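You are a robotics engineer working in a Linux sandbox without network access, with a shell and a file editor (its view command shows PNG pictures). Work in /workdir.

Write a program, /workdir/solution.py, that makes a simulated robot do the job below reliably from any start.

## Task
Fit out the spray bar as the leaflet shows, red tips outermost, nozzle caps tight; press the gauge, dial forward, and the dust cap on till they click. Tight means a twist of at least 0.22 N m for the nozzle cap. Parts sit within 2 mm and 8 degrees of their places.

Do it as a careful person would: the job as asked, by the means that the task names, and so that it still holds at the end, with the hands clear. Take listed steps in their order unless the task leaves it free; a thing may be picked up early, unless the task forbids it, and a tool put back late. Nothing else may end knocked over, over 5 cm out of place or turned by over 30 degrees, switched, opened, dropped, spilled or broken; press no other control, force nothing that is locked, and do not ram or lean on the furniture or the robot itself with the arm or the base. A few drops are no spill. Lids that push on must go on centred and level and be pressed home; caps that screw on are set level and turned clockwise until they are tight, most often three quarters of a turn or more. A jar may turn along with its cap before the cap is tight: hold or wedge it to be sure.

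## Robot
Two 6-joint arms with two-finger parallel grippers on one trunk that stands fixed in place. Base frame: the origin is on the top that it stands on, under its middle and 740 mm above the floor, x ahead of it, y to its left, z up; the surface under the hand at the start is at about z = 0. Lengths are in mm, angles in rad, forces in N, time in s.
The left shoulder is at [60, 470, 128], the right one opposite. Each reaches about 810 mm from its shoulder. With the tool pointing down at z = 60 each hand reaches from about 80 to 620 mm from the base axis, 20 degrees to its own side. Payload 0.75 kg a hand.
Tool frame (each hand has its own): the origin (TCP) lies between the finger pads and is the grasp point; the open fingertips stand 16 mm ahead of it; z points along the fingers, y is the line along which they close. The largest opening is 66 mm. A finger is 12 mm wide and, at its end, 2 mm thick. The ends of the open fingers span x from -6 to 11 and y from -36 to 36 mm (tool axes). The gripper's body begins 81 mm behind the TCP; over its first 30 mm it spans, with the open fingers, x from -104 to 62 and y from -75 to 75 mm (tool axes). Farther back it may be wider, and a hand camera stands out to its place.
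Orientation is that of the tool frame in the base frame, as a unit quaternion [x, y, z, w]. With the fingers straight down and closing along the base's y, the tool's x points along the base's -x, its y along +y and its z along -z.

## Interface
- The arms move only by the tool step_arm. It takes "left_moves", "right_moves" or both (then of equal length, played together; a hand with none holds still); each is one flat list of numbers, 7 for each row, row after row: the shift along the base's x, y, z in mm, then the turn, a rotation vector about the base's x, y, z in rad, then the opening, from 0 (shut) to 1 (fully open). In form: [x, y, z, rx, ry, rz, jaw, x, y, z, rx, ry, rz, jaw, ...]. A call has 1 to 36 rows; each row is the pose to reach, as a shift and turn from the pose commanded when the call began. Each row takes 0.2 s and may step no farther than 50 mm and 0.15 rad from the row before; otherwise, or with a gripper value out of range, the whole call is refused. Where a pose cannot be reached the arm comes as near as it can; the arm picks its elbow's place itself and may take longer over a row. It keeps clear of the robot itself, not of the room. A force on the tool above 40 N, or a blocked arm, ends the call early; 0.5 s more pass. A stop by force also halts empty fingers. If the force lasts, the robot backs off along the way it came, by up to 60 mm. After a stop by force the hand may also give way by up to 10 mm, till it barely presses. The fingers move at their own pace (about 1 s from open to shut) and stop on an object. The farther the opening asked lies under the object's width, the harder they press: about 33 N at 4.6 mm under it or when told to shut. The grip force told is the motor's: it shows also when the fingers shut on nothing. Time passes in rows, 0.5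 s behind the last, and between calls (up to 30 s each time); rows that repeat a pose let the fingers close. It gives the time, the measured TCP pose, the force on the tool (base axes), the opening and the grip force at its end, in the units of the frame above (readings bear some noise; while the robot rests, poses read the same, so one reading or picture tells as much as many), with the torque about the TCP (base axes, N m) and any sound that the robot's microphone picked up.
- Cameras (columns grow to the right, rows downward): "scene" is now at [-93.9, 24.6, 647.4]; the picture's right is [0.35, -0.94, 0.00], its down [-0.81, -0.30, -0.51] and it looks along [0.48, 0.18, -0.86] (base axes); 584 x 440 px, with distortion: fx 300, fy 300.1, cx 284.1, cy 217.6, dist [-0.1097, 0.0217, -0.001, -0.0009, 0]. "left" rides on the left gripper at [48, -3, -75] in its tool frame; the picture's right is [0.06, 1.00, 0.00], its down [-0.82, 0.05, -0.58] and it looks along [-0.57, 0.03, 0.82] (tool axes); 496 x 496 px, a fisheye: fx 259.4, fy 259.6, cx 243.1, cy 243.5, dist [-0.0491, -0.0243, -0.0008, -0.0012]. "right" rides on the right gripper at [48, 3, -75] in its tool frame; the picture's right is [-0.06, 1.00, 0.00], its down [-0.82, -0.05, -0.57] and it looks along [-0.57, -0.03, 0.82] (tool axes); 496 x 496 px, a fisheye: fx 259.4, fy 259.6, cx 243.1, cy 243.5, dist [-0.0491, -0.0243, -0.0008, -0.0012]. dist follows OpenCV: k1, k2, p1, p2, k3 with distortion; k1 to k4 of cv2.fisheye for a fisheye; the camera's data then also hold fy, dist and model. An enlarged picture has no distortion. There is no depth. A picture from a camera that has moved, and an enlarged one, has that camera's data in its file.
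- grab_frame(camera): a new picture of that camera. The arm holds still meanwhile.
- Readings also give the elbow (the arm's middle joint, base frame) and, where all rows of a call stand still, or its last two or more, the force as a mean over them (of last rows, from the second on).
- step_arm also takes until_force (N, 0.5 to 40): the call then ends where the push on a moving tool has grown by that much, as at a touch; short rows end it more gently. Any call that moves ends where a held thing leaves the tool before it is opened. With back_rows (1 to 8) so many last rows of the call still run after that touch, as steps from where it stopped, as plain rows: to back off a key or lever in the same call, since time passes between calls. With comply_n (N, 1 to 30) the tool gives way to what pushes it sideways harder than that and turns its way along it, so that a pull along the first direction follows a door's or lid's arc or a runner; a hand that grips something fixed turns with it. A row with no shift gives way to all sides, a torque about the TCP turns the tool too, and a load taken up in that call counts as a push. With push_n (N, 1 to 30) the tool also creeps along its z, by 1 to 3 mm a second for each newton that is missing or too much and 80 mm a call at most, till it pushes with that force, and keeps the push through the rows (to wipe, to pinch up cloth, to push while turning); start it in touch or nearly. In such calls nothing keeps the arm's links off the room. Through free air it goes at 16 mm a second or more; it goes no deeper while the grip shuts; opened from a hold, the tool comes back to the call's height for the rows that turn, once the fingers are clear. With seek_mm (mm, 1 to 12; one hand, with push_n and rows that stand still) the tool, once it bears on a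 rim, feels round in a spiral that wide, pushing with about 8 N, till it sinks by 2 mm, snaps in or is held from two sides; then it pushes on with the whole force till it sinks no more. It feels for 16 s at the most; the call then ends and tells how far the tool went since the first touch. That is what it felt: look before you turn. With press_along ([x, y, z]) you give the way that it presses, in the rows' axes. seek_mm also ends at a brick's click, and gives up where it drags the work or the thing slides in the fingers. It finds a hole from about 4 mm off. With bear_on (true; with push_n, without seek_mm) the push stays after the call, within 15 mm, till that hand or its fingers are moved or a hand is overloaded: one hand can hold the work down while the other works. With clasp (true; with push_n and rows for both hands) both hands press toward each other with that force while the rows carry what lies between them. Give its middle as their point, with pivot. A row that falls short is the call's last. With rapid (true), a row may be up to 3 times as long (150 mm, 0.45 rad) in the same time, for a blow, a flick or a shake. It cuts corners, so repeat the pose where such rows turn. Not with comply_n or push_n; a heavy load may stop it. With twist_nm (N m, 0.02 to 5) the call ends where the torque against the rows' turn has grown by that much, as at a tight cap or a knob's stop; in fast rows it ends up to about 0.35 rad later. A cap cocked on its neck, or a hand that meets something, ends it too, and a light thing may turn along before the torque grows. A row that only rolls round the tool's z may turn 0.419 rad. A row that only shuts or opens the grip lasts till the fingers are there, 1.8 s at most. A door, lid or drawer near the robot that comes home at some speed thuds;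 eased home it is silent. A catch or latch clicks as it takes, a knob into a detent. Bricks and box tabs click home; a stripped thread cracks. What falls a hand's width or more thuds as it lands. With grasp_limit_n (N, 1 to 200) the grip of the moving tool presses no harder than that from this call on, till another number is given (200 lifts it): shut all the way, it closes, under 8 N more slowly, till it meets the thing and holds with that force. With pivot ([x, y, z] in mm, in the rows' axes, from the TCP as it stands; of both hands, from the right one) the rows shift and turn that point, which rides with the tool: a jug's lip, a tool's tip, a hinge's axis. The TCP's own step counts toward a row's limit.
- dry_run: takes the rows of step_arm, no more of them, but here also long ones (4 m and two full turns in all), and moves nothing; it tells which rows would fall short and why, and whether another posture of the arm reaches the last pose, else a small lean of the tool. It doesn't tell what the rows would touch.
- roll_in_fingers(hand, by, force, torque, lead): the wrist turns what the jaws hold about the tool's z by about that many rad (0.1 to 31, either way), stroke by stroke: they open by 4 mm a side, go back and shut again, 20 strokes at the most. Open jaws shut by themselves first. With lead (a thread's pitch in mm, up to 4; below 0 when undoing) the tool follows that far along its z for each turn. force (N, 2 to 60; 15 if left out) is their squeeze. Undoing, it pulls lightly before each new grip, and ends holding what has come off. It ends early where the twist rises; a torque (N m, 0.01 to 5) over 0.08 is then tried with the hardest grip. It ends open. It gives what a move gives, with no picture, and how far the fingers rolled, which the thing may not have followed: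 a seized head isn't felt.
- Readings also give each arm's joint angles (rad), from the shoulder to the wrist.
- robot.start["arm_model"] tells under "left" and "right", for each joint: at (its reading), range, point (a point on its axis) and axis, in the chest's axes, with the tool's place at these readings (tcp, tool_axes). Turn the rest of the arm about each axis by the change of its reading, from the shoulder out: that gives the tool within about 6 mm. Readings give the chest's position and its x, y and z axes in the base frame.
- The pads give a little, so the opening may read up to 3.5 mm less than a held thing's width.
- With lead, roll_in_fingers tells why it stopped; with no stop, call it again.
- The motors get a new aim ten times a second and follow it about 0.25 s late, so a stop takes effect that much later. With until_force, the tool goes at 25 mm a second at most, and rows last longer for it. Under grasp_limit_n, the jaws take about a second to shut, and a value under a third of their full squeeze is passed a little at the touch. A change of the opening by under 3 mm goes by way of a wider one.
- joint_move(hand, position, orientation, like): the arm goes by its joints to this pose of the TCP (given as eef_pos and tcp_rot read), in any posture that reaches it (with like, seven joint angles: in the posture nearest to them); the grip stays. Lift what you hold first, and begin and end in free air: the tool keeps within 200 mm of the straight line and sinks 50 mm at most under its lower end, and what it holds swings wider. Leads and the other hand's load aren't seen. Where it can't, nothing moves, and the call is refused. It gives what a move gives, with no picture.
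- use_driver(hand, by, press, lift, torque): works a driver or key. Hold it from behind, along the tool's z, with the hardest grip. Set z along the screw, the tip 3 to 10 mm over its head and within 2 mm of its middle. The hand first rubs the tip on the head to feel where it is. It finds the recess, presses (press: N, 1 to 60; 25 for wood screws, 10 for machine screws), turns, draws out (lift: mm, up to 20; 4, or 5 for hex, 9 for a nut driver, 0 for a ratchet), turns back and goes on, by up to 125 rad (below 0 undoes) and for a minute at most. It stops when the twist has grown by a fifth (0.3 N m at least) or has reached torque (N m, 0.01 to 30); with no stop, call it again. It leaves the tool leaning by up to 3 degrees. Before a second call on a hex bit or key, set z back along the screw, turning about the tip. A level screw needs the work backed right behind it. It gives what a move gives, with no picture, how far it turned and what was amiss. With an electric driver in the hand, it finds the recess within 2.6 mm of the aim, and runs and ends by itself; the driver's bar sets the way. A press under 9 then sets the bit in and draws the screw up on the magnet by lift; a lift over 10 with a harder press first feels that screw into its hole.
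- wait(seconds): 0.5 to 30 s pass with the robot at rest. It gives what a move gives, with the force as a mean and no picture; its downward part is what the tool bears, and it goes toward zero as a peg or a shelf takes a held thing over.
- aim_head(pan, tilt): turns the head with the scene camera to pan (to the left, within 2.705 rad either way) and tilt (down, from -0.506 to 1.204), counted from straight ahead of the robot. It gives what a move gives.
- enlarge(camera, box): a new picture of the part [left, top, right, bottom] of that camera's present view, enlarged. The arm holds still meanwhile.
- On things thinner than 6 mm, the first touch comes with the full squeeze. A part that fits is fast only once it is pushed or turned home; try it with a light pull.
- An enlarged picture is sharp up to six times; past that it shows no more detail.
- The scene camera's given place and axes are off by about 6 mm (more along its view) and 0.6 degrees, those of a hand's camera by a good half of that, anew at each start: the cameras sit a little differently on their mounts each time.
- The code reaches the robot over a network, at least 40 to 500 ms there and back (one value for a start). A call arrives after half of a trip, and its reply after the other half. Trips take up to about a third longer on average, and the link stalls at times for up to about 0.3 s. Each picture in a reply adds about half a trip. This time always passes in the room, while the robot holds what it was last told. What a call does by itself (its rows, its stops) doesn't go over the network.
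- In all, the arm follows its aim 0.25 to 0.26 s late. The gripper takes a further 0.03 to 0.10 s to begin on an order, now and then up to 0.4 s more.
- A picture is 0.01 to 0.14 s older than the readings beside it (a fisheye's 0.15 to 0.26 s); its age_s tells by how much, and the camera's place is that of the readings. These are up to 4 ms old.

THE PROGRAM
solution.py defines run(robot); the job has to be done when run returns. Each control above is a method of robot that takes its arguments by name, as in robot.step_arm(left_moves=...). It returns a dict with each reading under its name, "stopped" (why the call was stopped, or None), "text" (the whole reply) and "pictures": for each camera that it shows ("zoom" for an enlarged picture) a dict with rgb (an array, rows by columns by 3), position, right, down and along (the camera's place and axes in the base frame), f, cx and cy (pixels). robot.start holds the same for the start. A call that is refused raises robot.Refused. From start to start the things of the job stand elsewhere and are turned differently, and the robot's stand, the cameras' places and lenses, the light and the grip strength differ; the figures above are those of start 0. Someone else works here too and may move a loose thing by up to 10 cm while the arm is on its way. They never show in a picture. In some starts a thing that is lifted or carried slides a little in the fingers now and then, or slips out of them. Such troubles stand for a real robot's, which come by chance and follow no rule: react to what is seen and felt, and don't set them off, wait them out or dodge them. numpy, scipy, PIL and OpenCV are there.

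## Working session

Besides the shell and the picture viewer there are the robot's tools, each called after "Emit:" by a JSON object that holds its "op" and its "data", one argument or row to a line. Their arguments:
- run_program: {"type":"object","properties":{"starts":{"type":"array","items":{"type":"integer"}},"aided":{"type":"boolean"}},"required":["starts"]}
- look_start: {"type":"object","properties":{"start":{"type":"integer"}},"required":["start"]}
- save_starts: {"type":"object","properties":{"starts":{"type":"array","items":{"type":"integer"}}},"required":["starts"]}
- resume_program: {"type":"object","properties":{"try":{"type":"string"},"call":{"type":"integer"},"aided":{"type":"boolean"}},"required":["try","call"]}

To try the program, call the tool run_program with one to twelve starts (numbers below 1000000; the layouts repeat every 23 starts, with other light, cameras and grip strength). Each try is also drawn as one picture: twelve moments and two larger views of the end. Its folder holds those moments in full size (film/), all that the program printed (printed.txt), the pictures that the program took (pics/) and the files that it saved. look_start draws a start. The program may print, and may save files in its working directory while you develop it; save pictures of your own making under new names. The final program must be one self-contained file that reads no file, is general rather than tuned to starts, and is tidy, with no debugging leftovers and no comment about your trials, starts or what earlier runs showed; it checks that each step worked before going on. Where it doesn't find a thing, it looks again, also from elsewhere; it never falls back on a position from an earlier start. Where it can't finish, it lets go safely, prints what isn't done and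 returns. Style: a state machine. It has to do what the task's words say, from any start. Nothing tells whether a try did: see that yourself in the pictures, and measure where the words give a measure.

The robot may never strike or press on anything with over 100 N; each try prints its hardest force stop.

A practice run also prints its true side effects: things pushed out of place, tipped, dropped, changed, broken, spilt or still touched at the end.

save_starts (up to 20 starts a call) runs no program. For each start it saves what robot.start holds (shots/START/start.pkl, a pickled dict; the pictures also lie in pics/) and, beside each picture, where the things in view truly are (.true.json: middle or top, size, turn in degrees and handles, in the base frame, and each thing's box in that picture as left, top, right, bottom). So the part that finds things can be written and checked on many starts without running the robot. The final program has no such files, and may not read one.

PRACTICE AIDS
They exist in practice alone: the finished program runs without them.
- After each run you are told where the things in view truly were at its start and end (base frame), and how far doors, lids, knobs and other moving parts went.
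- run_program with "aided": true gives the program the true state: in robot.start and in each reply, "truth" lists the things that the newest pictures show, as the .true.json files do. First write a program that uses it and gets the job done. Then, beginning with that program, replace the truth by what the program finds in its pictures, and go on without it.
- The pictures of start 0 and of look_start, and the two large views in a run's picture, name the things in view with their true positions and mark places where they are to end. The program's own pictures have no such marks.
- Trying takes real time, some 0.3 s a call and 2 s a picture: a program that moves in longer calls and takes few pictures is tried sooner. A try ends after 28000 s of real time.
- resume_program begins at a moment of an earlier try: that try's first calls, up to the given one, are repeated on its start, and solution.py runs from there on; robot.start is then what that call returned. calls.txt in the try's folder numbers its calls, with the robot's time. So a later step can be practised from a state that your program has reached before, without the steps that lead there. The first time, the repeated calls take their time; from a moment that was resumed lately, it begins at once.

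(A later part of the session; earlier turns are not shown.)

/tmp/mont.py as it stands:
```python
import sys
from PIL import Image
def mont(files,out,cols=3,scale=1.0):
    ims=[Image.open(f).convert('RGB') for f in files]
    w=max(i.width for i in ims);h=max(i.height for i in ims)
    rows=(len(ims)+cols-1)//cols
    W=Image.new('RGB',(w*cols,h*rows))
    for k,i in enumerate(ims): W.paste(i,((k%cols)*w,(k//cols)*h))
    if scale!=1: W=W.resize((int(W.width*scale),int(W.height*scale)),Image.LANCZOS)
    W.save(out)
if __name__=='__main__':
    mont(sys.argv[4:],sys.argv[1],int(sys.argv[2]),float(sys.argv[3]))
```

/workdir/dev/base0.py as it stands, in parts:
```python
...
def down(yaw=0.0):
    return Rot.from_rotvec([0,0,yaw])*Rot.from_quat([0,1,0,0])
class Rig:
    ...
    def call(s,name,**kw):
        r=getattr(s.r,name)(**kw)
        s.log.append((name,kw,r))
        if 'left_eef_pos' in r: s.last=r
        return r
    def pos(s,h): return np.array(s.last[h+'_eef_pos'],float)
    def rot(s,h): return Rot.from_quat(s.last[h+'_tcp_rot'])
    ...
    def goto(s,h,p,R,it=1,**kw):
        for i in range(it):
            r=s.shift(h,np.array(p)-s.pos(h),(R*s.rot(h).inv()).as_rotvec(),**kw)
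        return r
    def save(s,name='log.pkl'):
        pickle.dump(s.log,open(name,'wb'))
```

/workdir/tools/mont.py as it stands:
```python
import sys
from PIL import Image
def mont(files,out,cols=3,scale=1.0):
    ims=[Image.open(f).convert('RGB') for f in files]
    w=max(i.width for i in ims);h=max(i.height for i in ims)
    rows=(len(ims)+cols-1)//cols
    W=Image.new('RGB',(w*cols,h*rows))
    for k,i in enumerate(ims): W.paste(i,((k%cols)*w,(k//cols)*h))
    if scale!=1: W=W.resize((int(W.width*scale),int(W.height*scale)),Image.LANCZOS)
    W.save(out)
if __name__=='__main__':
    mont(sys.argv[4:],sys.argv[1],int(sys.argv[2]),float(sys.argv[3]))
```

View /tmp/m.png

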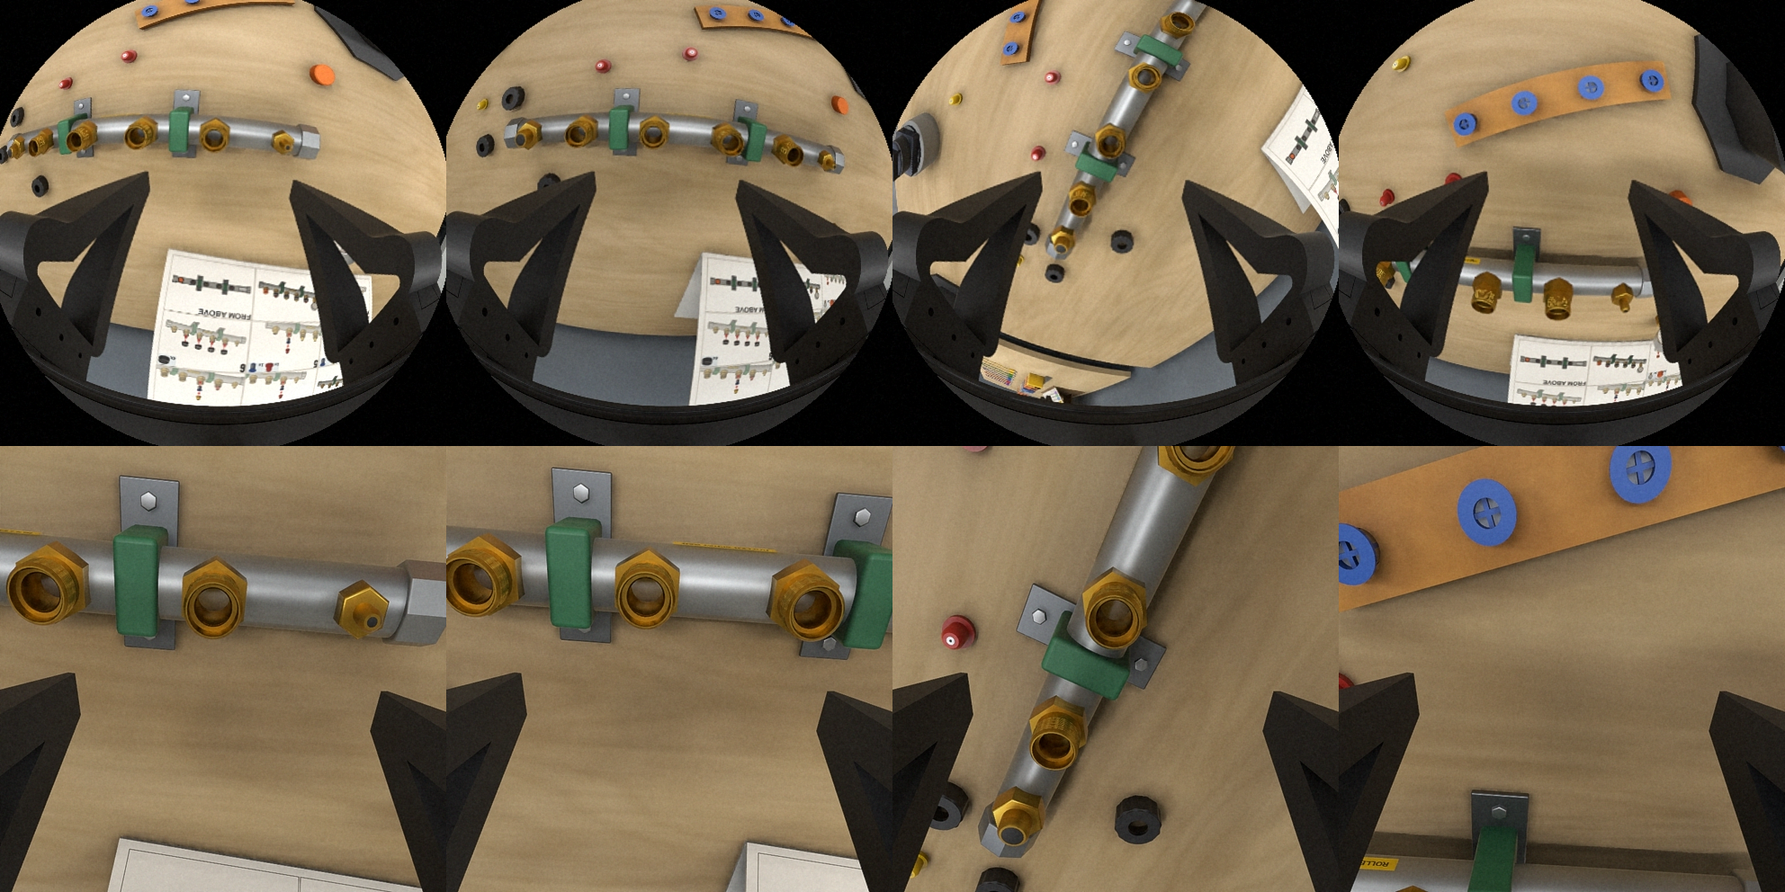

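```bash
cd /workdir; cat > dev/kin.py <<'EOF'
import numpy as np
from scipy.spatial.transform import Rotation as Rot
J6=[0,1,3,4,5,6]
class Kin:
    def __init__(s,start,h):
        m=start['arm_model'][h]
        s.at=np.array(m['at'])[J6]; s.pt=np.array(m['point'])[J6]+np.array(start['chest position']); s.ax=np.array(m['axis'])[J6]
        s.ax/=np.linalg.norm(s.ax,axis=1)[:,None]
        s.tcp=np.array(m['tcp'])+np.array(start['chest position']); s.R0=Rot.from_matrix(np.array(m['tool_axes']).T).as_matrix()
        s.range=np.array(m['range'])[J6]
    def fk(s,q,jac=False):
        R=np.eye(3);t=np.zeros(3);A=[];P=[]
        for i in range(6):
            A.append(R@s.ax[i]);P.append(R@s.pt[i]+t)
            Ri=Rot.from_rotvec(s.ax[i]*(q[i]-s.at[i])).as_matrix()
            t=t+R@(s.pt[i]-Ri@s.pt[i]);R=R@Ri
        p=R@s.tcp+t
        if jac:
            A=np.array(A);P=np.array(P)
            return p,R@s.R0,np.vstack([np.cross(A,p-P).T,A.T])
        return p,R@s.R0
    def ik(s,p,R,q):
        q=np.array(q,float)
        for i in range(30):
            pp,RR,J=s.fk(q,True)
            e=np.r_[p-pp,Rot.from_matrix(R@RR.T).as_rotvec()]
            if np.abs(e[:3]).max()<1e-3 and np.abs(e[3:]).max()<1e-6:break
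            d=np.linalg.solve(J,e); q+=d*min(1,0.3/np.abs(d).max())
        return q
EOF
cat > dev/an1.py <<'EOF'
import pickle,sys; sys.path.insert(0,'dev')
from kin import *
np.set_printoptions(precision=1,suppress=True,linewidth=200)
L=pickle.load(open('runs/004_start0/log.pkl','rb'))
s=L[0][2];K=Kin(s,'left')
pc=np.array(s['left_eef_pos']);Rc=Rot.from_quat(s['left_tcp_rot'])
for k,(n,kw,r) in enumerate(L[1:]):
    if n!='step_arm':continue
    row=np.array(kw['left_moves'][-7:]);pc=pc+row[:3];Rc=Rot.from_rotvec(row[3:6])*Rc
    q=np.array(r['left_joint angles'])[J6]
    p,R,J=K.fk(q,True)
    qm=K.ik(np.array(r['left_eef_pos']),Rot.from_quat(r['left_tcp_rot']).as_matrix(),q)
    qc=K.ik(pc,Rc.as_matrix(),q)
    tau=(J*np.array([.001]*3+[1]*3)[:,None]).T@np.r_[r['left_wrist_force'],r['left_moment']]
    if k<36 or k%1==0 and (k<64 or k>103):
        print(k,row[:3],'fkerr',p-r['left_eef_pos'],'q',1000*(q-[0.97,0.244,1.361,0,1.559,0.976]) if k>35 else '','c-q',1000*(qc-q),'tau',np.round(tau*10,1))
EOF
python3 dev/an1.py
```

```text
0 [  14.5  -46.3 -151.6] fkerr [ 0.4  0.2 -0.3] q  c-q [ 5.  15.   2.6  2.6 -8.4  8.2] tau [  0.5 -14.4 -17.6  -0.6   0.1  -0.9]
1 [ 0.7 -2.8 -5.8] fkerr [ 0.3  0.4 -0.1] q  c-q [ 2.7 19.5 -6.7  3.4  2.4  2.7] tau [  1.4 -14.1 -15.7   1.2   1.9  -0.1]
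2 [0.4 0.4 1.4] fkerr [ 0.3 -0.2  0.2] q  c-q [  0.3  21.7 -15.9   0.3  13.5  -3.7] tau [ 4.7 -3.5 13.6  2.1  7.7  0.2]
5 [   1.  -139.6    2.4] fkerr [-0.2 -0.6  0.7] q  c-q [ -3.2  19.9 -33.    3.4  18.3  -6.1] tau [-2.7 14.1 49.2 -2.3 27.7 -0.2]
6 [ 0.9 -2.   4.1] fkerr [0.3 0.5 0. ] q  c-q [ -2.1  10.5 -26.2   1.9   6.1  -3.9] tau [-0.3 10.4 34.1 -0.1 21.9 -0.7]
7 [0.5 0.7 1.3] fkerr [ 0.6 -0.1  0.5] q  c-q [ -3.2   3.4 -18.4   0.4   3.   -3.1] tau [2.1 1.9 8.3 1.9 8.5 0. ]
10 [ -19.9 -118.9    1.2] fkerr [0.9 0.3 0.6] q  c-q [ -4.1  22.9 -52.3   4.6  30.   -2.6] tau [-4.2 27.5 57.7 -1.1 46.7 -0.3]
11 [-0.5  0.7 -0.6] fkerr [0.2 0.2 0.1] q  c-q [ -7.   17.6 -43.2   6.2  27.7  -3.3] tau [-0.8 32.4 63.2 -0.5 50.2  0.1]
12 [-0.1  1.5 -0.5] fkerr [0.2 0.1 0.1] q  c-q [ -8.1   8.2 -32.5   6.2  22.9  -4.4] tau [  2.  -26.4 -32.5   1.2 -18.5   0.4]
15 [ 20.  121.1   1.8] fkerr [ 0.2 -0.1 -0.3] q  c-q [  1.3 -33.1   3.4  -9.3  -7.3  -3.5] tau [ -1.4  -7.2 -54.3   0.2 -35.7   0.4]
16 [-2.7  0.9  7.4] fkerr [ 0.5  0.1 -0.2] q  c-q [ 10.7 -28.1  -1.9 -13.6  -3.6   4.7] tau [ -3.   -7.2 -53.3  -0.5 -34.7   0.2]
17 [-1.9 -2.  -0.4] fkerr [ 0.1 -0.1  0.7] q  c-q [  7.8 -20.4 -10.6 -12.4   3.8   5. ] tau [ -0.2   9.3 -18.8   0.6 -21.3  -0.4]
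20 [-139.1  119.6  -79.7] fkerr [-0.1  0.2 -0.3] q  c-q [ -6.7  -9.2   3.5   7.5 -12.2  -2.2] tau [ -0.   -2.3 -42.5   0.1 -22.2   0.4]
21 [  1.3  -0.5 -11.7] fkerr [0.1 0.1 0. ] q  c-q [-14.5  -3.8   3.7  11.8 -15.2 -21.9] tau [  2.   -1.7 -41.3   1.4 -22.5   0.6]
22 [ 1.6 -0.2 -0.9] fkerr [ 0.1  0.4 -0.3] q  c-q [ -9.6   2.   -3.3  10.   -9.4 -16.3] tau [  3.5  -4.  -39.6   2.1 -19.4  -0.2]
25 [  39.6 -140.9    0.1] fkerr [ 0.1 -0.1 -0.4] q  c-q [ -2.5  18.1 -30.7   3.9  13.8 -13.7] tau [-4.2  9.6 45.4 -2.3 24.1 -0.1]
26 [ 0.7 -3.7  1.1] fkerr [ 0.3  0.1 -0. ] q  c-q [  0.1  17.7 -28.   -4.3  14.2  -5.1] tau [-0.3 10.8 48.7  0.5 25.7  0.6]
27 [ 0.4  1.2 -0.3] fkerr [0.  0.3 0.2] q  c-q [  0.9  16.6 -24.4  -6.4  13.3   3.2] tau [-2.  14.4 49.5  0.1 24.   0. ]
30 [ 99.5 301.1  79.6] fkerr [ 0.3  0.  -0.3] q  c-q [  0.3  -8.2 -18.3  -4.5   3.6   1.6] tau [-0.1 20.1 15.1  0.7 -9.4  0.3]
31 [1.  3.3 6.7] fkerr [ 0.2  0.2 -0.1] q  c-q [  5.9  -5.8 -16.3  -3.3  -0.7   5. ] tau [ 2.8 18.8 14.8  1.9 -1.2  0.3]
32 [-0.2 -1.4 -0.9] fkerr [-0.4  0.5  0. ] q  c-q [ 10.   -3.2 -13.7  -1.4  -4.4   6.9] tau [-2.  14.8  1.  -2.7 -6.5 -0.3]
35 [  -0.6 -281.2   -1.3] fkerr [-0.1  0.2  0.2] q  c-q [  3.2  17.2 -29.5   7.2  15.6   5.1] tau [ 0.8 14.5 48.7  0.4 27.4 -0.3]
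36 [-2.6 -2.2 -3.2] fkerr [ 0.2 -0.1  0.2] q [  2. -17.   4.  -3.  -9.  -7.] c-q [  1.6  12.2 -20.5   9.6  10.8   5.3] tau [-6.1 10.9 51.5 -3.2 31.1 -0.3]
37 [1. 0. 0.] fkerr [0.3 0.1 0.6] q [  2. -14.   0.   2.  -7.  -2.] c-q [ -0.3  11.2 -19.4   4.6   9.7  -1.7] tau [ 4.2 14.1 51.   1.1 29.3 -0.2]
38 [1. 0. 0.] fkerr [ 0.6 -0.2  0.3] q [  2. -10.  -5.   2.  -6.  -2.] c-q [ -2.2   9.3 -17.3   4.6   9.6  -3.6] tau [ 2.5  9.4 49.4 -0.1 30.4 -0.6]
39 [1. 0. 0.] fkerr [ 0.4 -0.2  0.1] q [ 0. -8. -7.  2. -4. -2.] c-q [ -2.1   9.3 -18.2   4.6   8.5  -5.5] tau [ 0.8 13.3 52.5 -0.6 30.8  0.4]
40 [1. 0. 0.] fkerr [ 0.2 -0.1  0. ] q [ 0. -8. -7.  2. -4. -2.] c-q [ -4.   11.3 -21.2   4.5   9.4  -7.4] tau [-1.7  7.6 44.8 -1.7 28.  -0.1]
41 [1. 0. 0.] fkerr [-0.1 -0.1 -0.2] q [-1. -7. -8.  2. -4. -2.] c-q [ -4.9  12.4 -23.1   4.5  10.3  -9.3] tau [ 1.1 12.  52.5 -0.1 31.4  0.4]
42 [1. 0. 0.] fkerr [ 0.  -0.2  0.3] q [ -5.  -5. -12.   2.  -2.  -7.] c-q [ -2.8  12.4 -22.1   4.5   9.2  -6.2] tau [ 1.4 13.2 51.4  0.5 29.8  0.4]
43 [1. 0. 0.] fkerr [0.6 0.4 0.2] q [ -7.  -5. -12.   2.  -2.  -7.] c-q [ -2.7  14.5 -25.1   4.5  10.2  -8.1] tau [-1.6 11.2 47.7 -1.2 28.6  0.4]
44 [1. 0. 0.] fkerr [0.2 0.  0.2] q [ -8.  -3. -14.   2.  -2.  -9.] c-q [ -3.6  14.6 -26.1   4.5  11.1  -8. ] tau [ 0.  17.2 53.7 -0.7 29.7  0.2]
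45 [1. 0. 0.] fkerr [-0.1 -0.2  0.8] q [ -8.   0. -19.   2.   0.  -9.] c-q [ -5.5  13.7 -24.1   4.5  10.   -9.8] tau [ 0.4 11.1 43.3 -0.3 25.8  0.4]
46 [1. 0. 0.] fkerr [ 0.1 -0.1  0.3] q [-10.   2. -21.   2.   0. -11.] c-q [ -5.4  13.8 -25.1   4.5  11.   -9.7] tau [ 3.3 13.4 49.6  1.1 28.4  0.2]
47 [-1.  0.  0.] fkerr [-0.1 -0.   0.1] q [-10.   2. -21.   2.   0. -11.] c-q [ -3.5  11.7 -22.1   4.5  10.   -7.8] tau [ 0.5 10.9 42.2 -0.1 24.4  0. ]
48 [-1.  0.  0.] fkerr [-0.1 -0.1  0.3] q [-10.   2. -22.   2.   0. -11.] c-q [ -1.6   9.6 -18.1   4.5   9.1  -6. ] tau [-4.2 12.5 44.5 -2.2 25.6  0.1]
49 [-1.  0.  0.] fkerr [-0.  -0.1 -0.6] q [-10.   4. -22.   2.   0. -11.] c-q [  0.3   5.5 -15.1   4.5   8.2  -4.1] tau [-1.8  4.6 18.9 -1.1 10.8 -0.1]
50 [-1.  0.  0.] fkerr [ 0.1  0.1 -0.5] q [ -8.   4. -22.   2.   0. -11.] c-q [  0.2   3.4 -12.1   4.5   7.2  -2.2] tau [-6.5 -9.5  4.3 -3.5  7.7  0. ]
51 [-1.  0.  0.] fkerr [ 0.4  0.1 -0.3] q [ -7.   4. -22.   2.   0.  -9.] c-q [ 1.1  1.4 -9.1  4.5  6.3 -2.3] tau [ -1.8 -12.7 -19.7  -1.2  -8.1  -0.3]
52 [-1.  0.  0.] fkerr [ 0.6 -0.1  0.2] q [ -5.   4. -19.   2.   0.  -7.] c-q [ 1.  -0.7 -9.2  4.5  5.4 -2.4] tau [ -0.4 -15.1 -30.4  -0.8 -13.7  -0.1]
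53 [-1.  0.  0.] fkerr [-0.4 -0.2 -0.2] q [ -1.   4. -17.   2.   0.  -6.] c-q [-1.1 -2.7 -8.2  4.6  4.5 -1.5] tau [ -1.5  -9.8 -20.2  -1.1  -9.9  -0.6]
54 [-1.  0.  0.] fkerr [ 0.4  0.1 -0. ] q [  0.   4. -14.   2.   0.  -2.] c-q [-0.2 -4.7 -8.3  4.6  3.6 -3.6] tau [ -1.8 -14.5 -25.9  -1.9 -11.3  -0.8]
55 [-1.  0.  0.] fkerr [-0.3  0.   0.1] q [  4.   4. -14.   2.   0.   0.] c-q [-2.3 -6.8 -5.4  4.6  2.7 -3.7] tau [ -2.4  -8.4 -23.8  -1.1 -12.5  -0.2]
56 [-1.  0.  0.] fkerr [-0.  -0.3  0.2] q [  6.   4. -14.   2.   0.   3.] c-q [-2.4 -8.8 -2.5  4.6  1.8 -4.7] tau [ -7.1 -12.4 -29.   -3.9 -14.   -0.4]
57 [-1.  0.  0.] fkerr [ 0.1 -0.3  0.1] q [ 7.  4. -8.  2. -2.  5.] c-q [ -1.4 -10.8  -5.6   4.6   3.   -4.8] tau [ -5.9 -12.1 -36.4  -3.7 -19.2  -0.5]
58 [-1.  0.  0.] fkerr [-0.4 -0.3  0.1] q [ 9.  4. -7.  2. -2.  7.] c-q [ -1.5 -12.8  -3.8   4.6   2.1  -4.9] tau [ -3.2 -16.3 -40.9  -1.7 -19.9  -0.4]
59 [-1.  0.  0.] fkerr [-0.  -0.  -0.6] q [11.  4. -3.  2. -4.  8.] c-q [ -1.6 -14.8  -4.9   4.6   3.2  -4. ] tau [ -3.6 -11.  -39.3  -2.3 -21.7  -0.5]
60 [-1.  0.  0.] fkerr [-0.1 -0.3 -0.3] q [13.  4.  2.  2. -6. 10.] c-q [ -1.6 -16.8  -7.1   4.6   4.4  -4. ] tau [ -4.   -9.3 -40.   -2.5 -23.4  -0.2]
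61 [-1.  0.  0.] fkerr [0.3 0.5 0.3] q [13.  2.  4.  2. -6. 12.] c-q [  0.3 -16.8  -6.3   4.6   3.5  -4.1] tau [ -0.4 -11.8 -41.6  -0.7 -23.5  -0.6]
62 [-1.  0.  0.] fkerr [0.3 0.3 0.2] q [16.  2.  7.  2. -7. 15.] c-q [ -0.7 -18.7  -6.5   4.6   3.7  -5.1] tau [ -1.9  -9.6 -43.8  -1.3 -26.   -0.6]
63 [1. 0. 0.] fkerr [0.5 0.2 0.3] q [16.  2.  7.  2. -7. 15.] c-q [ -2.7 -16.8  -9.3   4.6   4.5  -7.1] tau [  2.8  -3.8 -34.7   1.2 -22.5   0.2]
104 [0. 1. 0.] fkerr [ 0.2 -0.3 -0.1] q [ 4.  6. -7.  2. -2.  3.] c-q [ -6.8 -12.7  -6.8   4.5   3.1 -11.2] tau [  4.3  -9.1 -35.1   2.  -20.4  -0.2]
105 [0. 0. 1.] fkerr [ 0.5  0.3 -0.6] q [ 2.  6. -5.  2. -2.  1.] c-q [ -4.8 -12.7 -12.1   4.5   6.4  -9.2] tau [  4.5   1.3 -19.8   2.2 -16.2   0.4]
106 [0. 0. 1.] fkerr [0.2 0.1 0.2] q [ 2.  4. -5.  2. -2.  1.] c-q [ -4.8 -10.7 -15.4   4.5   9.7  -9.2] tau [ -2.    5.6  -6.3  -1.2 -10.5   0.6]
107 [0. 0. 1.] fkerr [0.2 0.  0.1] q [ 2.  4. -5.  2. -2.  1.] c-q [ -4.8 -10.8 -18.7   4.5  13.   -9.2] tau [ 4.4  9.9 -1.6  2.2 -9.1  0.6]
108 [0. 0. 1.] fkerr [ 0.1  0.1 -0.1] q [ 2.  4. -5.  2.  1.  1.] c-q [ -4.8 -10.8 -22.    4.5  13.4  -9.1] tau [ 1.8 12.8  7.   1.1 -4.4  0.1]
109 [0. 0. 1.] fkerr [0.  0.3 0. ] q [ 2.  4. -7.  3.  7.  1.] c-q [ -4.8 -10.8 -23.4   3.5  10.7  -9.1] tau [-1.1 24.2 26.3 -0.4  4.3  0.8]
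110 [0. 0. 1.] fkerr [ 0.2 -0.1  0. ] q [ 2.  4. -8.  3.  7.  1.] c-q [ -4.8 -10.7 -25.7   3.5  14.   -9.1] tau [ 1.  21.8 25.4  0.5  4.9  0.5]
111 [0. 0. 1.] fkerr [-0.1  0.1 -0.5] q [  2.   4. -10.   3.  12.   1.] c-q [ -4.8 -10.7 -27.1   3.5  12.4  -9.1] tau [-2.  27.7 32.9 -0.7  7.5  0.6]
112 [0. 0. 1.] fkerr [ 0.  -0.1 -0.2] q [  2.   4. -17.   3.  15.   1.] c-q [ -4.8 -10.7 -23.5   3.5  12.7  -9.1] tau [ 0.4 21.4 21.6  0.2  2.5  0.5]
113 [0. 0. 1.] fkerr [-0.2  0.1  0.3] q [  2.   2. -17.   3.  17.   1.] c-q [ -4.8  -8.6 -26.9   3.5  14.1  -9. ] tau [ 4.8 28.9 35.2  2.4  8.7  0.4]
114 [0. 0. 1.] fkerr [0.5 0.3 0.2] q [  0.   2. -26.   3.  22.   1.] c-q [ -2.8  -8.6 -21.3   3.5  12.5  -9. ] tau [ 1.8 20.1 34.   1.1 12.7  0.3]
115 [ 0.  0. -1.] fkerr [0.4 0.4 0.5] q [  0.   2. -28.   3.  24.   0.] c-q [ -2.8  -8.6 -15.9   3.5   7.1  -8. ] tau [-0.9 17.1 24.3 -0.2  7.4  0.5]
116 [ 0.  0. -1.] fkerr [0.3 0.4 0.3] q [  0.   2. -28.   3.  24.   0.] c-q [ -2.8  -8.7 -12.5   3.5   3.7  -8.1] tau [ 2.5 -0.9 -9.6  1.6 -5.   0.5]
117 [ 0.  0. -1.] fkerr [0.5 0.1 0.3] q [  0.   2. -28.   3.  22.   0.] c-q [-2.8 -8.7 -9.1  3.5  2.4 -8.1] tau [-1.7 -1.7 -9.6 -0.8 -4.7  0.3]
118 [ 0.  0. -1.] fkerr [0.3 0.2 0.3] q [  0.   2. -28.   3.  21.   0.] c-q [-2.8 -8.7 -5.7  3.5  0.  -8.1] tau [ -4.9  -9.7 -28.8  -1.7 -14.5  -0. ]
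119 [ 0.  0. -1.] fkerr [ 0.5  0.4 -0. ] q [  0.   2. -22.   3.  15.   0.] c-q [-2.8 -8.8 -8.4  3.5  2.7 -8.1] tau [  0.2  -9.8 -36.5  -0.1 -20.3  -0.1]
120 [ 0.  0. -1.] fkerr [ 0.1  0.3 -0.1] q [  0.   2. -19.   3.  12.   0.] c-q [-2.8 -8.8 -8.   3.5  2.4 -8.1] tau [ -3.2 -15.6 -39.6  -1.1 -19.5   0.2]
121 [ 0.  0. -1.] fkerr [ 0.2 -0.   0. ] q [  0.   2. -19.   3.  10.   0.] c-q [-2.8 -8.8 -4.7  3.5  1.  -8.2] tau [  1.7 -11.9 -24.8   0.9 -10.1   0.4]
122 [ 0.  0. -1.] fkerr [0.4 0.1 0.3] q [  0.   2. -14.   3.   7.   0.] c-q [-2.8 -8.7 -6.4  3.5  0.7 -8.2] tau [ -0.7 -12.8 -36.7   0.1 -18.9   0.2]
123 [ 0.  0. -1.] fkerr [ 0.3  0.1 -0.5] q [  0.   2. -10.   3.   1.   0.] c-q [-2.8 -8.7 -7.1  3.5  3.4 -8.2] tau [  2.9 -11.  -33.3   1.5 -17.1  -0.2]
124 [ 0.  0. -1.] fkerr [ 0.4  0.  -0.3] q [  0.   2. -10.   3.   1.   0.] c-q [-2.8 -8.7 -3.8  3.5  0.1 -8.2] tau [ -0.1 -12.6 -33.    0.3 -16.3   0.5]
125 [ 0.  0. -1.] fkerr [ 0.2 -0.1 -0.6] q [ 0.  2. -1.  3. -6.  0.] c-q [-2.8 -8.6 -9.6  3.5  3.8 -8.3] tau [ -1.7 -14.4 -38.8  -0.8 -19.3  -0.3]
126 [ 0.  0. -1.] fkerr [0.1 0.1 0.4] q [ 0.  0. -1.  3. -6.  0.] c-q [-2.8 -6.5 -6.4  3.6  0.5 -8.3] tau [  1.7  -7.6 -22.5   0.7 -10.6   0. ]
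127 [ 0.  0. -1.] fkerr [ 0.3 -0.2  0.4] q [  0.   0.   0.   3. -11.   0.] c-q [-2.8 -6.5 -4.1  3.6  2.2 -8.3] tau [  0.4 -19.4 -38.5   0.1 -16.7  -0.2]
128 [ 0.  0. -1.] fkerr [0.3 0.1 0.4] q [  0.   0.   7.   3. -16.   0.] c-q [-2.8 -6.4 -7.9  3.6  3.9 -8.3] tau [ -1.6 -13.7 -37.7  -0.7 -18.9   0.2]
129 [ 0.  0. -1.] fkerr [ 0.3 -0.   0.6] q [  0.   0.   7.   3. -18.   0.] c-q [-2.8 -6.3 -4.7  3.6  2.6 -8.3] tau [ -1.9  -7.6 -24.8  -1.  -12.1   0. ]
130 [ 0.  0. -1.] fkerr [ 0.4 -0.1  0.2] q [  0.   0.  14.   3. -23.   0.] c-q [-2.8 -6.1 -8.6  3.6  4.3 -8.4] tau [  1.8 -12.7 -37.1   1.1 -18.9   0.4]
131 [0. 0. 1.] fkerr [ 0.4 -0.2  0.4] q [  0.   0.  14.   3. -23.   0.] c-q [ -2.8  -6.3 -11.7   3.6   7.6  -8.3] tau [ -3.9  -8.8 -28.9  -1.5 -17.2   0.4]
132 [0. 0. 1.] fkerr [ 0.5 -0.3  0.4] q [  0.   0.  14.   3. -23.   0.] c-q [ -2.8  -6.4 -14.9   3.6  10.9  -8.3] tau [-3.1  5.1  5.7 -1.5 -1.1  0.4]
133 [0. 0. 1.] fkerr [0.3 0.1 0.2] q [  0.   0.  14.   3. -20.   0.] c-q [ -2.8  -6.5 -18.1   3.6  11.2  -8.3] tau [-1.3 14.5 23.4 -1.   7.3  0. ]
134 [0. 0. 1.] fkerr [0.2 0.3 0. ] q [  0.   0.  14.   3. -16.   0.] c-q [ -2.8  -6.5 -21.4   3.6  10.5  -8.3] tau [ 0.5 15.3 25.3  0.3  8.3  0.1]
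135 [0. 0. 1.] fkerr [ 0.3 -0.   0.2] q [  0.   0.   9.   3. -11.   0.] c-q [ -2.8  -6.6 -19.6   3.5   8.8  -8.3] tau [-0.1 20.5 35.   0.  13.2  0.1]
136 [0. 0. 1.] fkerr [ 0.3  0.1 -0.2] q [  0.   0.   9.   3. -11.   0.] c-q [ -2.8  -6.7 -22.8   3.5  12.1  -8.2] tau [ 3.3 25.3 38.4  1.2 13.   0.2]
137 [0. 0. 1.] fkerr [ 0.5 -0.1  0.1] q [ 0.  0.  4.  3. -6.  0.] c-q [ -2.8  -6.7 -21.1   3.5  10.4  -8.2] tau [-0.9 20.3 36.6 -0.5 14.5  0. ]
138 [0. 0. 1.] fkerr [0.3 0.4 0.2] q [0. 0. 0. 3. 0. 0.] c-q [ -2.8  -6.7 -20.4   3.5   7.7  -8.2] tau [ 0.1 21.8 35.7 -0.2 13.  -0.1]
```

```bash
cd /workdir; cat > dev/view.py <<'EOF'
import numpy as np, cv2, json
from PIL import Image
from scipy.spatial.transform import Rotation as Rot
class View:
    def __init__(s,pic):
        s.rgb=np.asarray(pic['rgb']); s.t=np.array(pic['position'],float)
        s.R=Rot.from_matrix(np.column_stack([pic['right'],pic['down'],pic['along']])).as_matrix()
        s.f=np.array([pic['f'],pic.get('fy',pic['f'])],float); s.c=np.array([pic['cx'],pic['cy']],float)
        s.model=pic.get('model'); s.k=np.array(pic.get('dist',[0]*5),float)
    def pix(s,C):
        C=np.asarray(C,float); x,y,z=C[...,0],C[...,1],C[...,2]
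        if s.model=='fisheye':
            r=np.hypot(x,y)+1e-12; a=np.arctan2(r,z); a2=a*a; k=s.k
            d=a*(1+a2*(k[0]+a2*(k[1]+a2*(k[2]+a2*k[3]))))/r
            u,v=x*d,y*d
        else:
            u,v=x/z,y/z
            if s.model=='radial':
                k=s.k; r2=u*u+v*v; g=1+r2*(k[0]+r2*(k[1]+r2*k[4]))
                u,v=u*g+2*k[2]*u*v+k[3]*(r2+2*u*u),v*g+k[2]*(r2+2*v*v)+2*k[3]*u*v
        return np.stack([u,v],-1)*s.f+s.c
    def project(s,P): return s.pix((np.asarray(P,float)-s.t)@s.R)
    def ray_cam(s,px):
        px=np.asarray(px,float); m=(px-s.c)/s.f
        if s.model=='fisheye':
            d=np.linalg.norm(m,axis=-1)+1e-12; a=d.copy(); k=s.k
            for i in range(12):
                a2=a*a; a=d/(1+a2*(k[0]+a2*(k[1]+a2*(k[2]+a2*k[3]))))
            return np.concatenate([m*(np.sin(a)/d)[...,None],np.cos(a)[...,None]],-1)
        C=np.concatenate([m,np.ones(m.shape[:-1]+(1,))],-1)
        if s.model=='radial':
            for i in range(12): C[...,:2]+=(px-s.pix(C))/s.f
        return C/np.linalg.norm(C,axis=-1,keepdims=True)
    def ray(s,px): return s.ray_cam(px)@s.R.T
    def on_plane(s,px,z):
        d=s.ray(px); return s.t+d*((z-s.t[2])/d[...,2])[...,None]
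def load(path):
    p=json.load(open(path[:-4]+'.json')); p['rgb']=np.array(Image.open(path).convert('RGB')); return View(p)
EOF
cat > dev/an2.py <<'EOF'
import sys; sys.path.insert(0,'dev')
from view import *
from scipy.optimize import least_squares
np.set_printoptions(precision=1,suppress=True,linewidth=200)
T=json.load(open('shots/0/pics/000_scene.true.json'))['things']
def blobs(rgb):
    hsv=cv2.cvtColor(rgb,cv2.COLOR_RGB2HSV).astype(int);H,S,V=hsv[...,0],hsv[...,1],hsv[...,2]
    M={'blue strainer':(H>100)&(H<125)&(S>110)&(V>80),'red cone tip':((H<5)|(H>170))&(S>120)&(V>70),'orange dust cap':(H>=5)&(H<13)&(S>180)&(V>170),'yellow cone tip':(H>20)&(H<30)&(S>160)&(V>120)}
    out={}
    for k,m in M.items():
        m=cv2.morphologyEx(m.astype(np.uint8),cv2.MORPH_CLOSE,np.ones((5,5),np.uint8))
        n,l,st,c=cv2.connectedComponentsWithStats(m); out[k]=[c[i] for i in range(1,n) if st[i,4]>25]
    return out
for f in ['000_left','004_left','010_left','016_left','022_left','028_left','034_left','040_left']:
    v=load(f'runs/004_start0/pics/{f}.png'); B=blobs(v.rgb); P=[];U=[]
    for t in T:
        if t['name'] in B and B[t['name']]:
            c=np.array(t['centre']); 
            if t['name']=='blue strainer': c[2]=26
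            u=v.project(c); d=[np.linalg.norm(u-b) for b in B[t['name']]]
            if min(d)<22 and np.linalg.norm(u-v.c)<262: P.append(c);U.append(B[t['name']][np.argmin(d)])
    P=np.array(P);U=np.array(U)
    def res(x): return (v.pix((P-v.t-x[:3])@(Rot.from_rotvec(x[3:]).as_matrix()@v.R))-U).ravel()
    if len(P)<4: print(f,len(P));continue
    r=least_squares(res,np.zeros(6),loss='soft_l1'); 
    tcp=np.array([0,0,89.])
    print(f,len(P),v.t,'dcam',r.x[:3],'drot',np.degrees(r.x[3:]),'dTCP',r.x[:3]+np.cross(r.x[3:],v.R@tcp),'rms',np.sqrt(np.mean(r.fun**2)).round(2))
EOF
python3 dev/an2.py
```

```text
000_left 8 [238.  304.  426.2] dcam [0.1 9.7 7.5] drot [-1.3  1.8  0.6] dTCP [-2.1  8.5  5.8] rms 0.32
004_left 4 [251.5 257.8 271.9] dcam [-29.2  -3.7  10.1] drot [-0.  -4.5  0.9] dTCP [-23.6  -2.9  14.1] rms 0.37
010_left 6 [252.7 116.3 273.8] dcam [9.7 7.6 4.9] drot [-0.9  3.8  1.1] dTCP [4.8 7.5 1.5] rms 0.79
016_left 6 [232.5  -3.2 272.2] dcam [ 0.9 11.7 11.8] drot [-1.   1.4  0.8] dTCP [-0.9 11.1 10.5] rms 0.5
022_left 6 [279.  165.2 274. ] dcam [5.1 2.4 8.7] drot [0.3 2.7 0.4] dTCP [2.  2.9 7.5] rms 0.85
028_left 8 [112.9 239.6 194.5] dcam [-1.6  3.3  6.6] drot [0.  0.9 1.4] dTCP [-2.8  4.6  5.8] rms 3.0
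034_left 6 [160.1 124.8 194.8] dcam [ 5.4  3.5 10.5] drot [0.4 2.9 2.2] dTCP [2.7 5.7 8.1] rms 0.99
040_left 3
```

```bash
cd /workdir; cat > dev/an3.py <<'EOF'
import sys; sys.path.insert(0,'dev')
from view import *
from scipy.optimize import least_squares
np.set_printoptions(precision=1,suppress=True,linewidth=200)
A=load('runs/003_start0/pics/007_zoom.png');B=load('runs/003_start0/pics/008_zoom.png')
C=load('runs/004_start0/pics/011_zoom.png');D=load('runs/004_start0/pics/005_zoom.png');E=load('runs/004_start0/pics/023_zoom.png')
S=load('runs/003_start0/pics/009_zoom.png')
o=lambda x,y,ox:((x-ox)/.9,(y-446)/.9)
obs={'g':[(A,(170,87)),(D,o(371,621,0))],
'p1':[(A,(319,126)),(D,o(213,608,0))],
'p2':[(A,(479,173)),(C,o(813,608,446)),(D,o(39,591,0))],
'p3':[(B,(94,106)),(C,o(646,597,446)),(E,o(1112,618,893))],
'p4':[(B,(269,158)),(C,o(478,585,446)),(E,o(1053,747,893))],
'd':[(B,(439,211)),(E,o(1011,836,893))],
'bLf':[(A,(381,307)),(C,o(862,517,446)),(D,o(148,501,0))],
'bRf':[(B,(142,288)),(C,o(581,492,446)),(E,o(1038,617,893))],
'bLr':[(C,o(829,645,446)),(D,o(149,634,0))],'bRr':[(E,o(1141,665,893)),(C,o(580,628,446))]}
names=list(obs);cams=[C,D,E]
def res(x):
    P=x[:30].reshape(-1,3);r=[]
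    for n,p in zip(names,P):
        for v,u in obs[n]:
            if v in cams:
                d=x[30+6*cams.index(v):][:6]; w=1 if n[-1]!='r' or (n,v) in(('bLr',C),('bRr',E)) else .2
                r+=list(w*(v.pix((p-v.t-d[:3])@(Rot.from_rotvec(d[3:]).as_matrix()@v.R))-u))
            else: r+=list(v.project(p)-u)
    for i in range(3): r+=list((x[30+6*i:][:3]-[3,6,9])/5)+list((x[33+6*i:][:3]-np.radians([-.5,2.3,1]))/.02)
    r+=list((P[6:,2]-8)*3)+list((P[1:5,2]-P[1:5,2].mean())*3)
    return np.array(r)
x0=np.r_[np.array([obs[n][0][0].on_plane(obs[n][0][1],8 if n[0]=='b' else 90) for n in names]).ravel(),np.zeros(18)]
r=least_squares(res,x0,x_scale='jac');P=r.x[:30].reshape(-1,3)
for n,p in zip(names,P):print(n,p,np.linalg.norm(p[:2]-P[1,:2]).round(1))
print(r.x[30:].reshape(3,6)*[1,1,1,57,57,57],np.abs(r.fun).max())
EOF
python3 dev/an3.py
```

```text
g [300.3 344.1  73.9] 70.2
p1 [300.2 273.9  78.2] 0.0
p2 [300.1 201.7  78.3] 72.2
p3 [301.  128.4  78.3] 145.5
p4 [301.8  56.1  78.1] 217.8
d [301.9 -13.3  76.3] 287.2
bLf [266.5 238.    7.9] 49.2
bRf [267.2  91.3   8.1] 185.5
bLr [335.5 239.4   8. ] 49.3
bRr [334.8  91.9   8. ] 185.2
[[ 2.4 16.4 16.   0.1  2.1  1.3]
 [ 2.8 12.1 12.3  0.8  2.7  2. ]
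 [ 5.7 17.2 10.8  0.7  2.8  1.3]] 2.244427685691548
```

```bash
cd /workdir; cat > dev/exp2.py <<'EOF'
def run(robot):
    g=Rig(robot)
    def look(h,targets,half=50):
        v=View(g.call('grab_frame',camera=h)['pictures'][h])
        if h=='left':
            v.t=v.t+[2,9,10]; v.R=Rot.from_rotvec(np.radians([.3,2.4,1.4])).as_matrix()@v.R
        for T in targets:
            u=np.clip(v.project(T),half,495-half)
            g.call('enlarge',camera=h,box=[int(u[0]-half),int(u[1]-half),int(u[0]+half),int(u[1]+half)])
    h='left'
    G,P1,P2,P3,P4,D=[[300,344,70],[300,274,70],[300,202,70],[301,128,70],[302,56,70],[302,-13,70]]
    for p,yaw,T,half in (([300,265,110],0,[P1,G,P2],60),([225,265,100],0,[P1,G,P2],50),([140,265,70],0,[P1,G,P2,[211,378,9],[207,147,10]],42),
          ([300,335,110],0,[G,P1],60),([300,330,110],-1.57,[G,P1,P2],60),([180,120,60],0,[[207,147,10],P3,P4,D,[227,48,10]],42),([110,140,55],0,[[207,147,10],[227,48,10],[145,171,20]],42),([220,10,100],0,[D,P4,[250,-83,9],[227,48,10]],42),
          ([285,0,110],0,[D,P4],60),([300,445,110],0,[[435,455,38]],60),([405,455,115],0,[[435,455,50]],100),([330,385,60],0,[[435,455,38]],65),([211,370,50],0,[[211,378,9]],55),([300,378,130],3.0,[[211,378,9]],42)):
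        if yaw>2: continue
        q=g.pos(h); 
        if np.linalg.norm(q[:2]-p[:2])>15: 
            g.goto(h,[q[0],q[1],130],g.rot(h)); g.goto(h,[p[0],p[1],130],down(yaw))
        g.goto(h,p,down(yaw),it=2)
        look(h,T,half)
    g.goto(h,[250,420,150],down(0))
    h='right'
    for p,T in (([314,-160,55],[[314,-151,9],[244,-155,9]]),([210,-150,55],[[314,-151,9],[244,-155,9]]),([130,-160,55],[[314,-151,9],[244,-155,9],[136,-132,9]])):
        g.goto(h,p,down(0),it=2); look(h,T,60)
    g.save()
EOF
cat dev/base0.py dev/view.py dev/exp2.py > solution.py
```

```text
(no output)
```

Emit:
{"op": "run_program", "data": {
  "starts": [0]
}}

```text
start 0: the program ran to its end; ended at 103 s after 114 calls; force stops 0; side effects: none; picture: runs/005_start0/film.png
truly, at the start (base frame, mm): blue strainer middle [95.0, 313.0, 16.0], turned -71.0 degrees; blue strainer middle [112.0, 266.0, 16.0], turned -71.0 degrees; blue strainer middle [128.0, 219.0, 16.0], turned -71.0 degrees; blue strainer middle [145.0, 171.0, 16.0], turned -71.0 degrees; red cone tip middle [207.0, 147.0, 10.0], turned -57.0 degrees; yellow cone tip middle [71.0, 85.0, 10.0], turned -64.0 degrees; yellow cone tip middle [244.0, -155.0, 10.0], turned -68.0 degrees; red cone tip middle [227.0, 48.0, 10.0], turned -79.0 degrees; nozzle cap middle [136.0, -132.0, 9.0], turned -85.0 degrees; nozzle cap middle [250.0, -83.0, 9.0], turned -102.0 degrees; nozzle cap middle [386.0, -30.0, 9.0], turned -71.0 degrees; nozzle cap middle [314.0, -151.0, 9.0], turned -117.0 degrees; pressure gauge middle [435.0, 455.0, 38.0], turned -81.0 degrees; orange dust cap middle [211.0, 378.0, 9.0], turned -79.0 degrees; strainer rack middle [120.0, 242.0, 7.0], turned -71.0 degrees;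 leaflet middle [614.0, 394.0, 133.0], turned -98.0 degrees
truly, at the end (base frame, mm): blue strainer middle [95.0, 313.0, 16.0], turned -71.0 degrees; blue strainer middle [112.0, 266.0, 16.0], turned -71.0 degrees; blue strainer middle [128.0, 219.0, 16.0], turned -71.0 degrees; blue strainer middle [145.0, 171.0, 16.0], turned -71.0 degrees; red cone tip middle [207.0, 147.0, 10.0], turned -57.0 degrees; yellow cone tip middle [71.0, 85.0, 10.0], turned -64.0 degrees; yellow cone tip middle [244.0, -155.0, 10.0], turned -68.0 degrees; red cone tip middle [227.0, 48.0, 10.0], turned -79.0 degrees; nozzle cap middle [136.0, -132.0, 9.0], turned -85.0 degrees; nozzle cap middle [250.0, -83.0, 9.0], turned -102.0 degrees; nozzle cap middle [386.0, -30.0, 9.0], turned -71.0 degrees; nozzle cap middle [314.0, -151.0, 9.0], turned -117.0 degrees; pressure gauge middle [435.0, 455.0, 38.0], turned -81.0 degrees; orange dust cap middle [211.0, 378.0, 9.0], turned -79.0 degrees; strainer rack middle [120.0, 242.0, 7.0], turned -71.0 degrees; leaflet middle [614.0, 394.0, 133.0], turned -98.0 degrees
```

```bash
cd /workdir; d=$(ls -d runs/* | tail -1); cd $d/pics; ls *zoom.png | tr '\n' ' '; python3 /tmp/mont.py /tmp/m.png 7 0.55 $(ls *zoom.png)
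```

```text
007_zoom.png 008_zoom.png 009_zoom.png 016_zoom.png 017_zoom.png 018_zoom.png 025_zoom.png 026_zoom.png 027_zoom.png 028_zoom.png 029_zoom.png 036_zoom.png 037_zoom.png 042_zoom.png 043_zoom.png 044_zoom.png 051_zoom.png 052_zoom.png 053_zoom.png 054_zoom.png 055_zoom.png 062_zoom.png 063_zoom.png 065_zoom.png 072_zoom.png 073_zoom.png 074_zoom.png 075_zoom.png 082_zoom.png 083_zoom.png 090_zoom.png 097_zoom.png 104_zoom.png 111_zoom.png 117_zoom.png 118_zoom.png 123_zoom.png 124_zoom.png 128_zoom.png 129_zoom.png 130_zoom.png 
```

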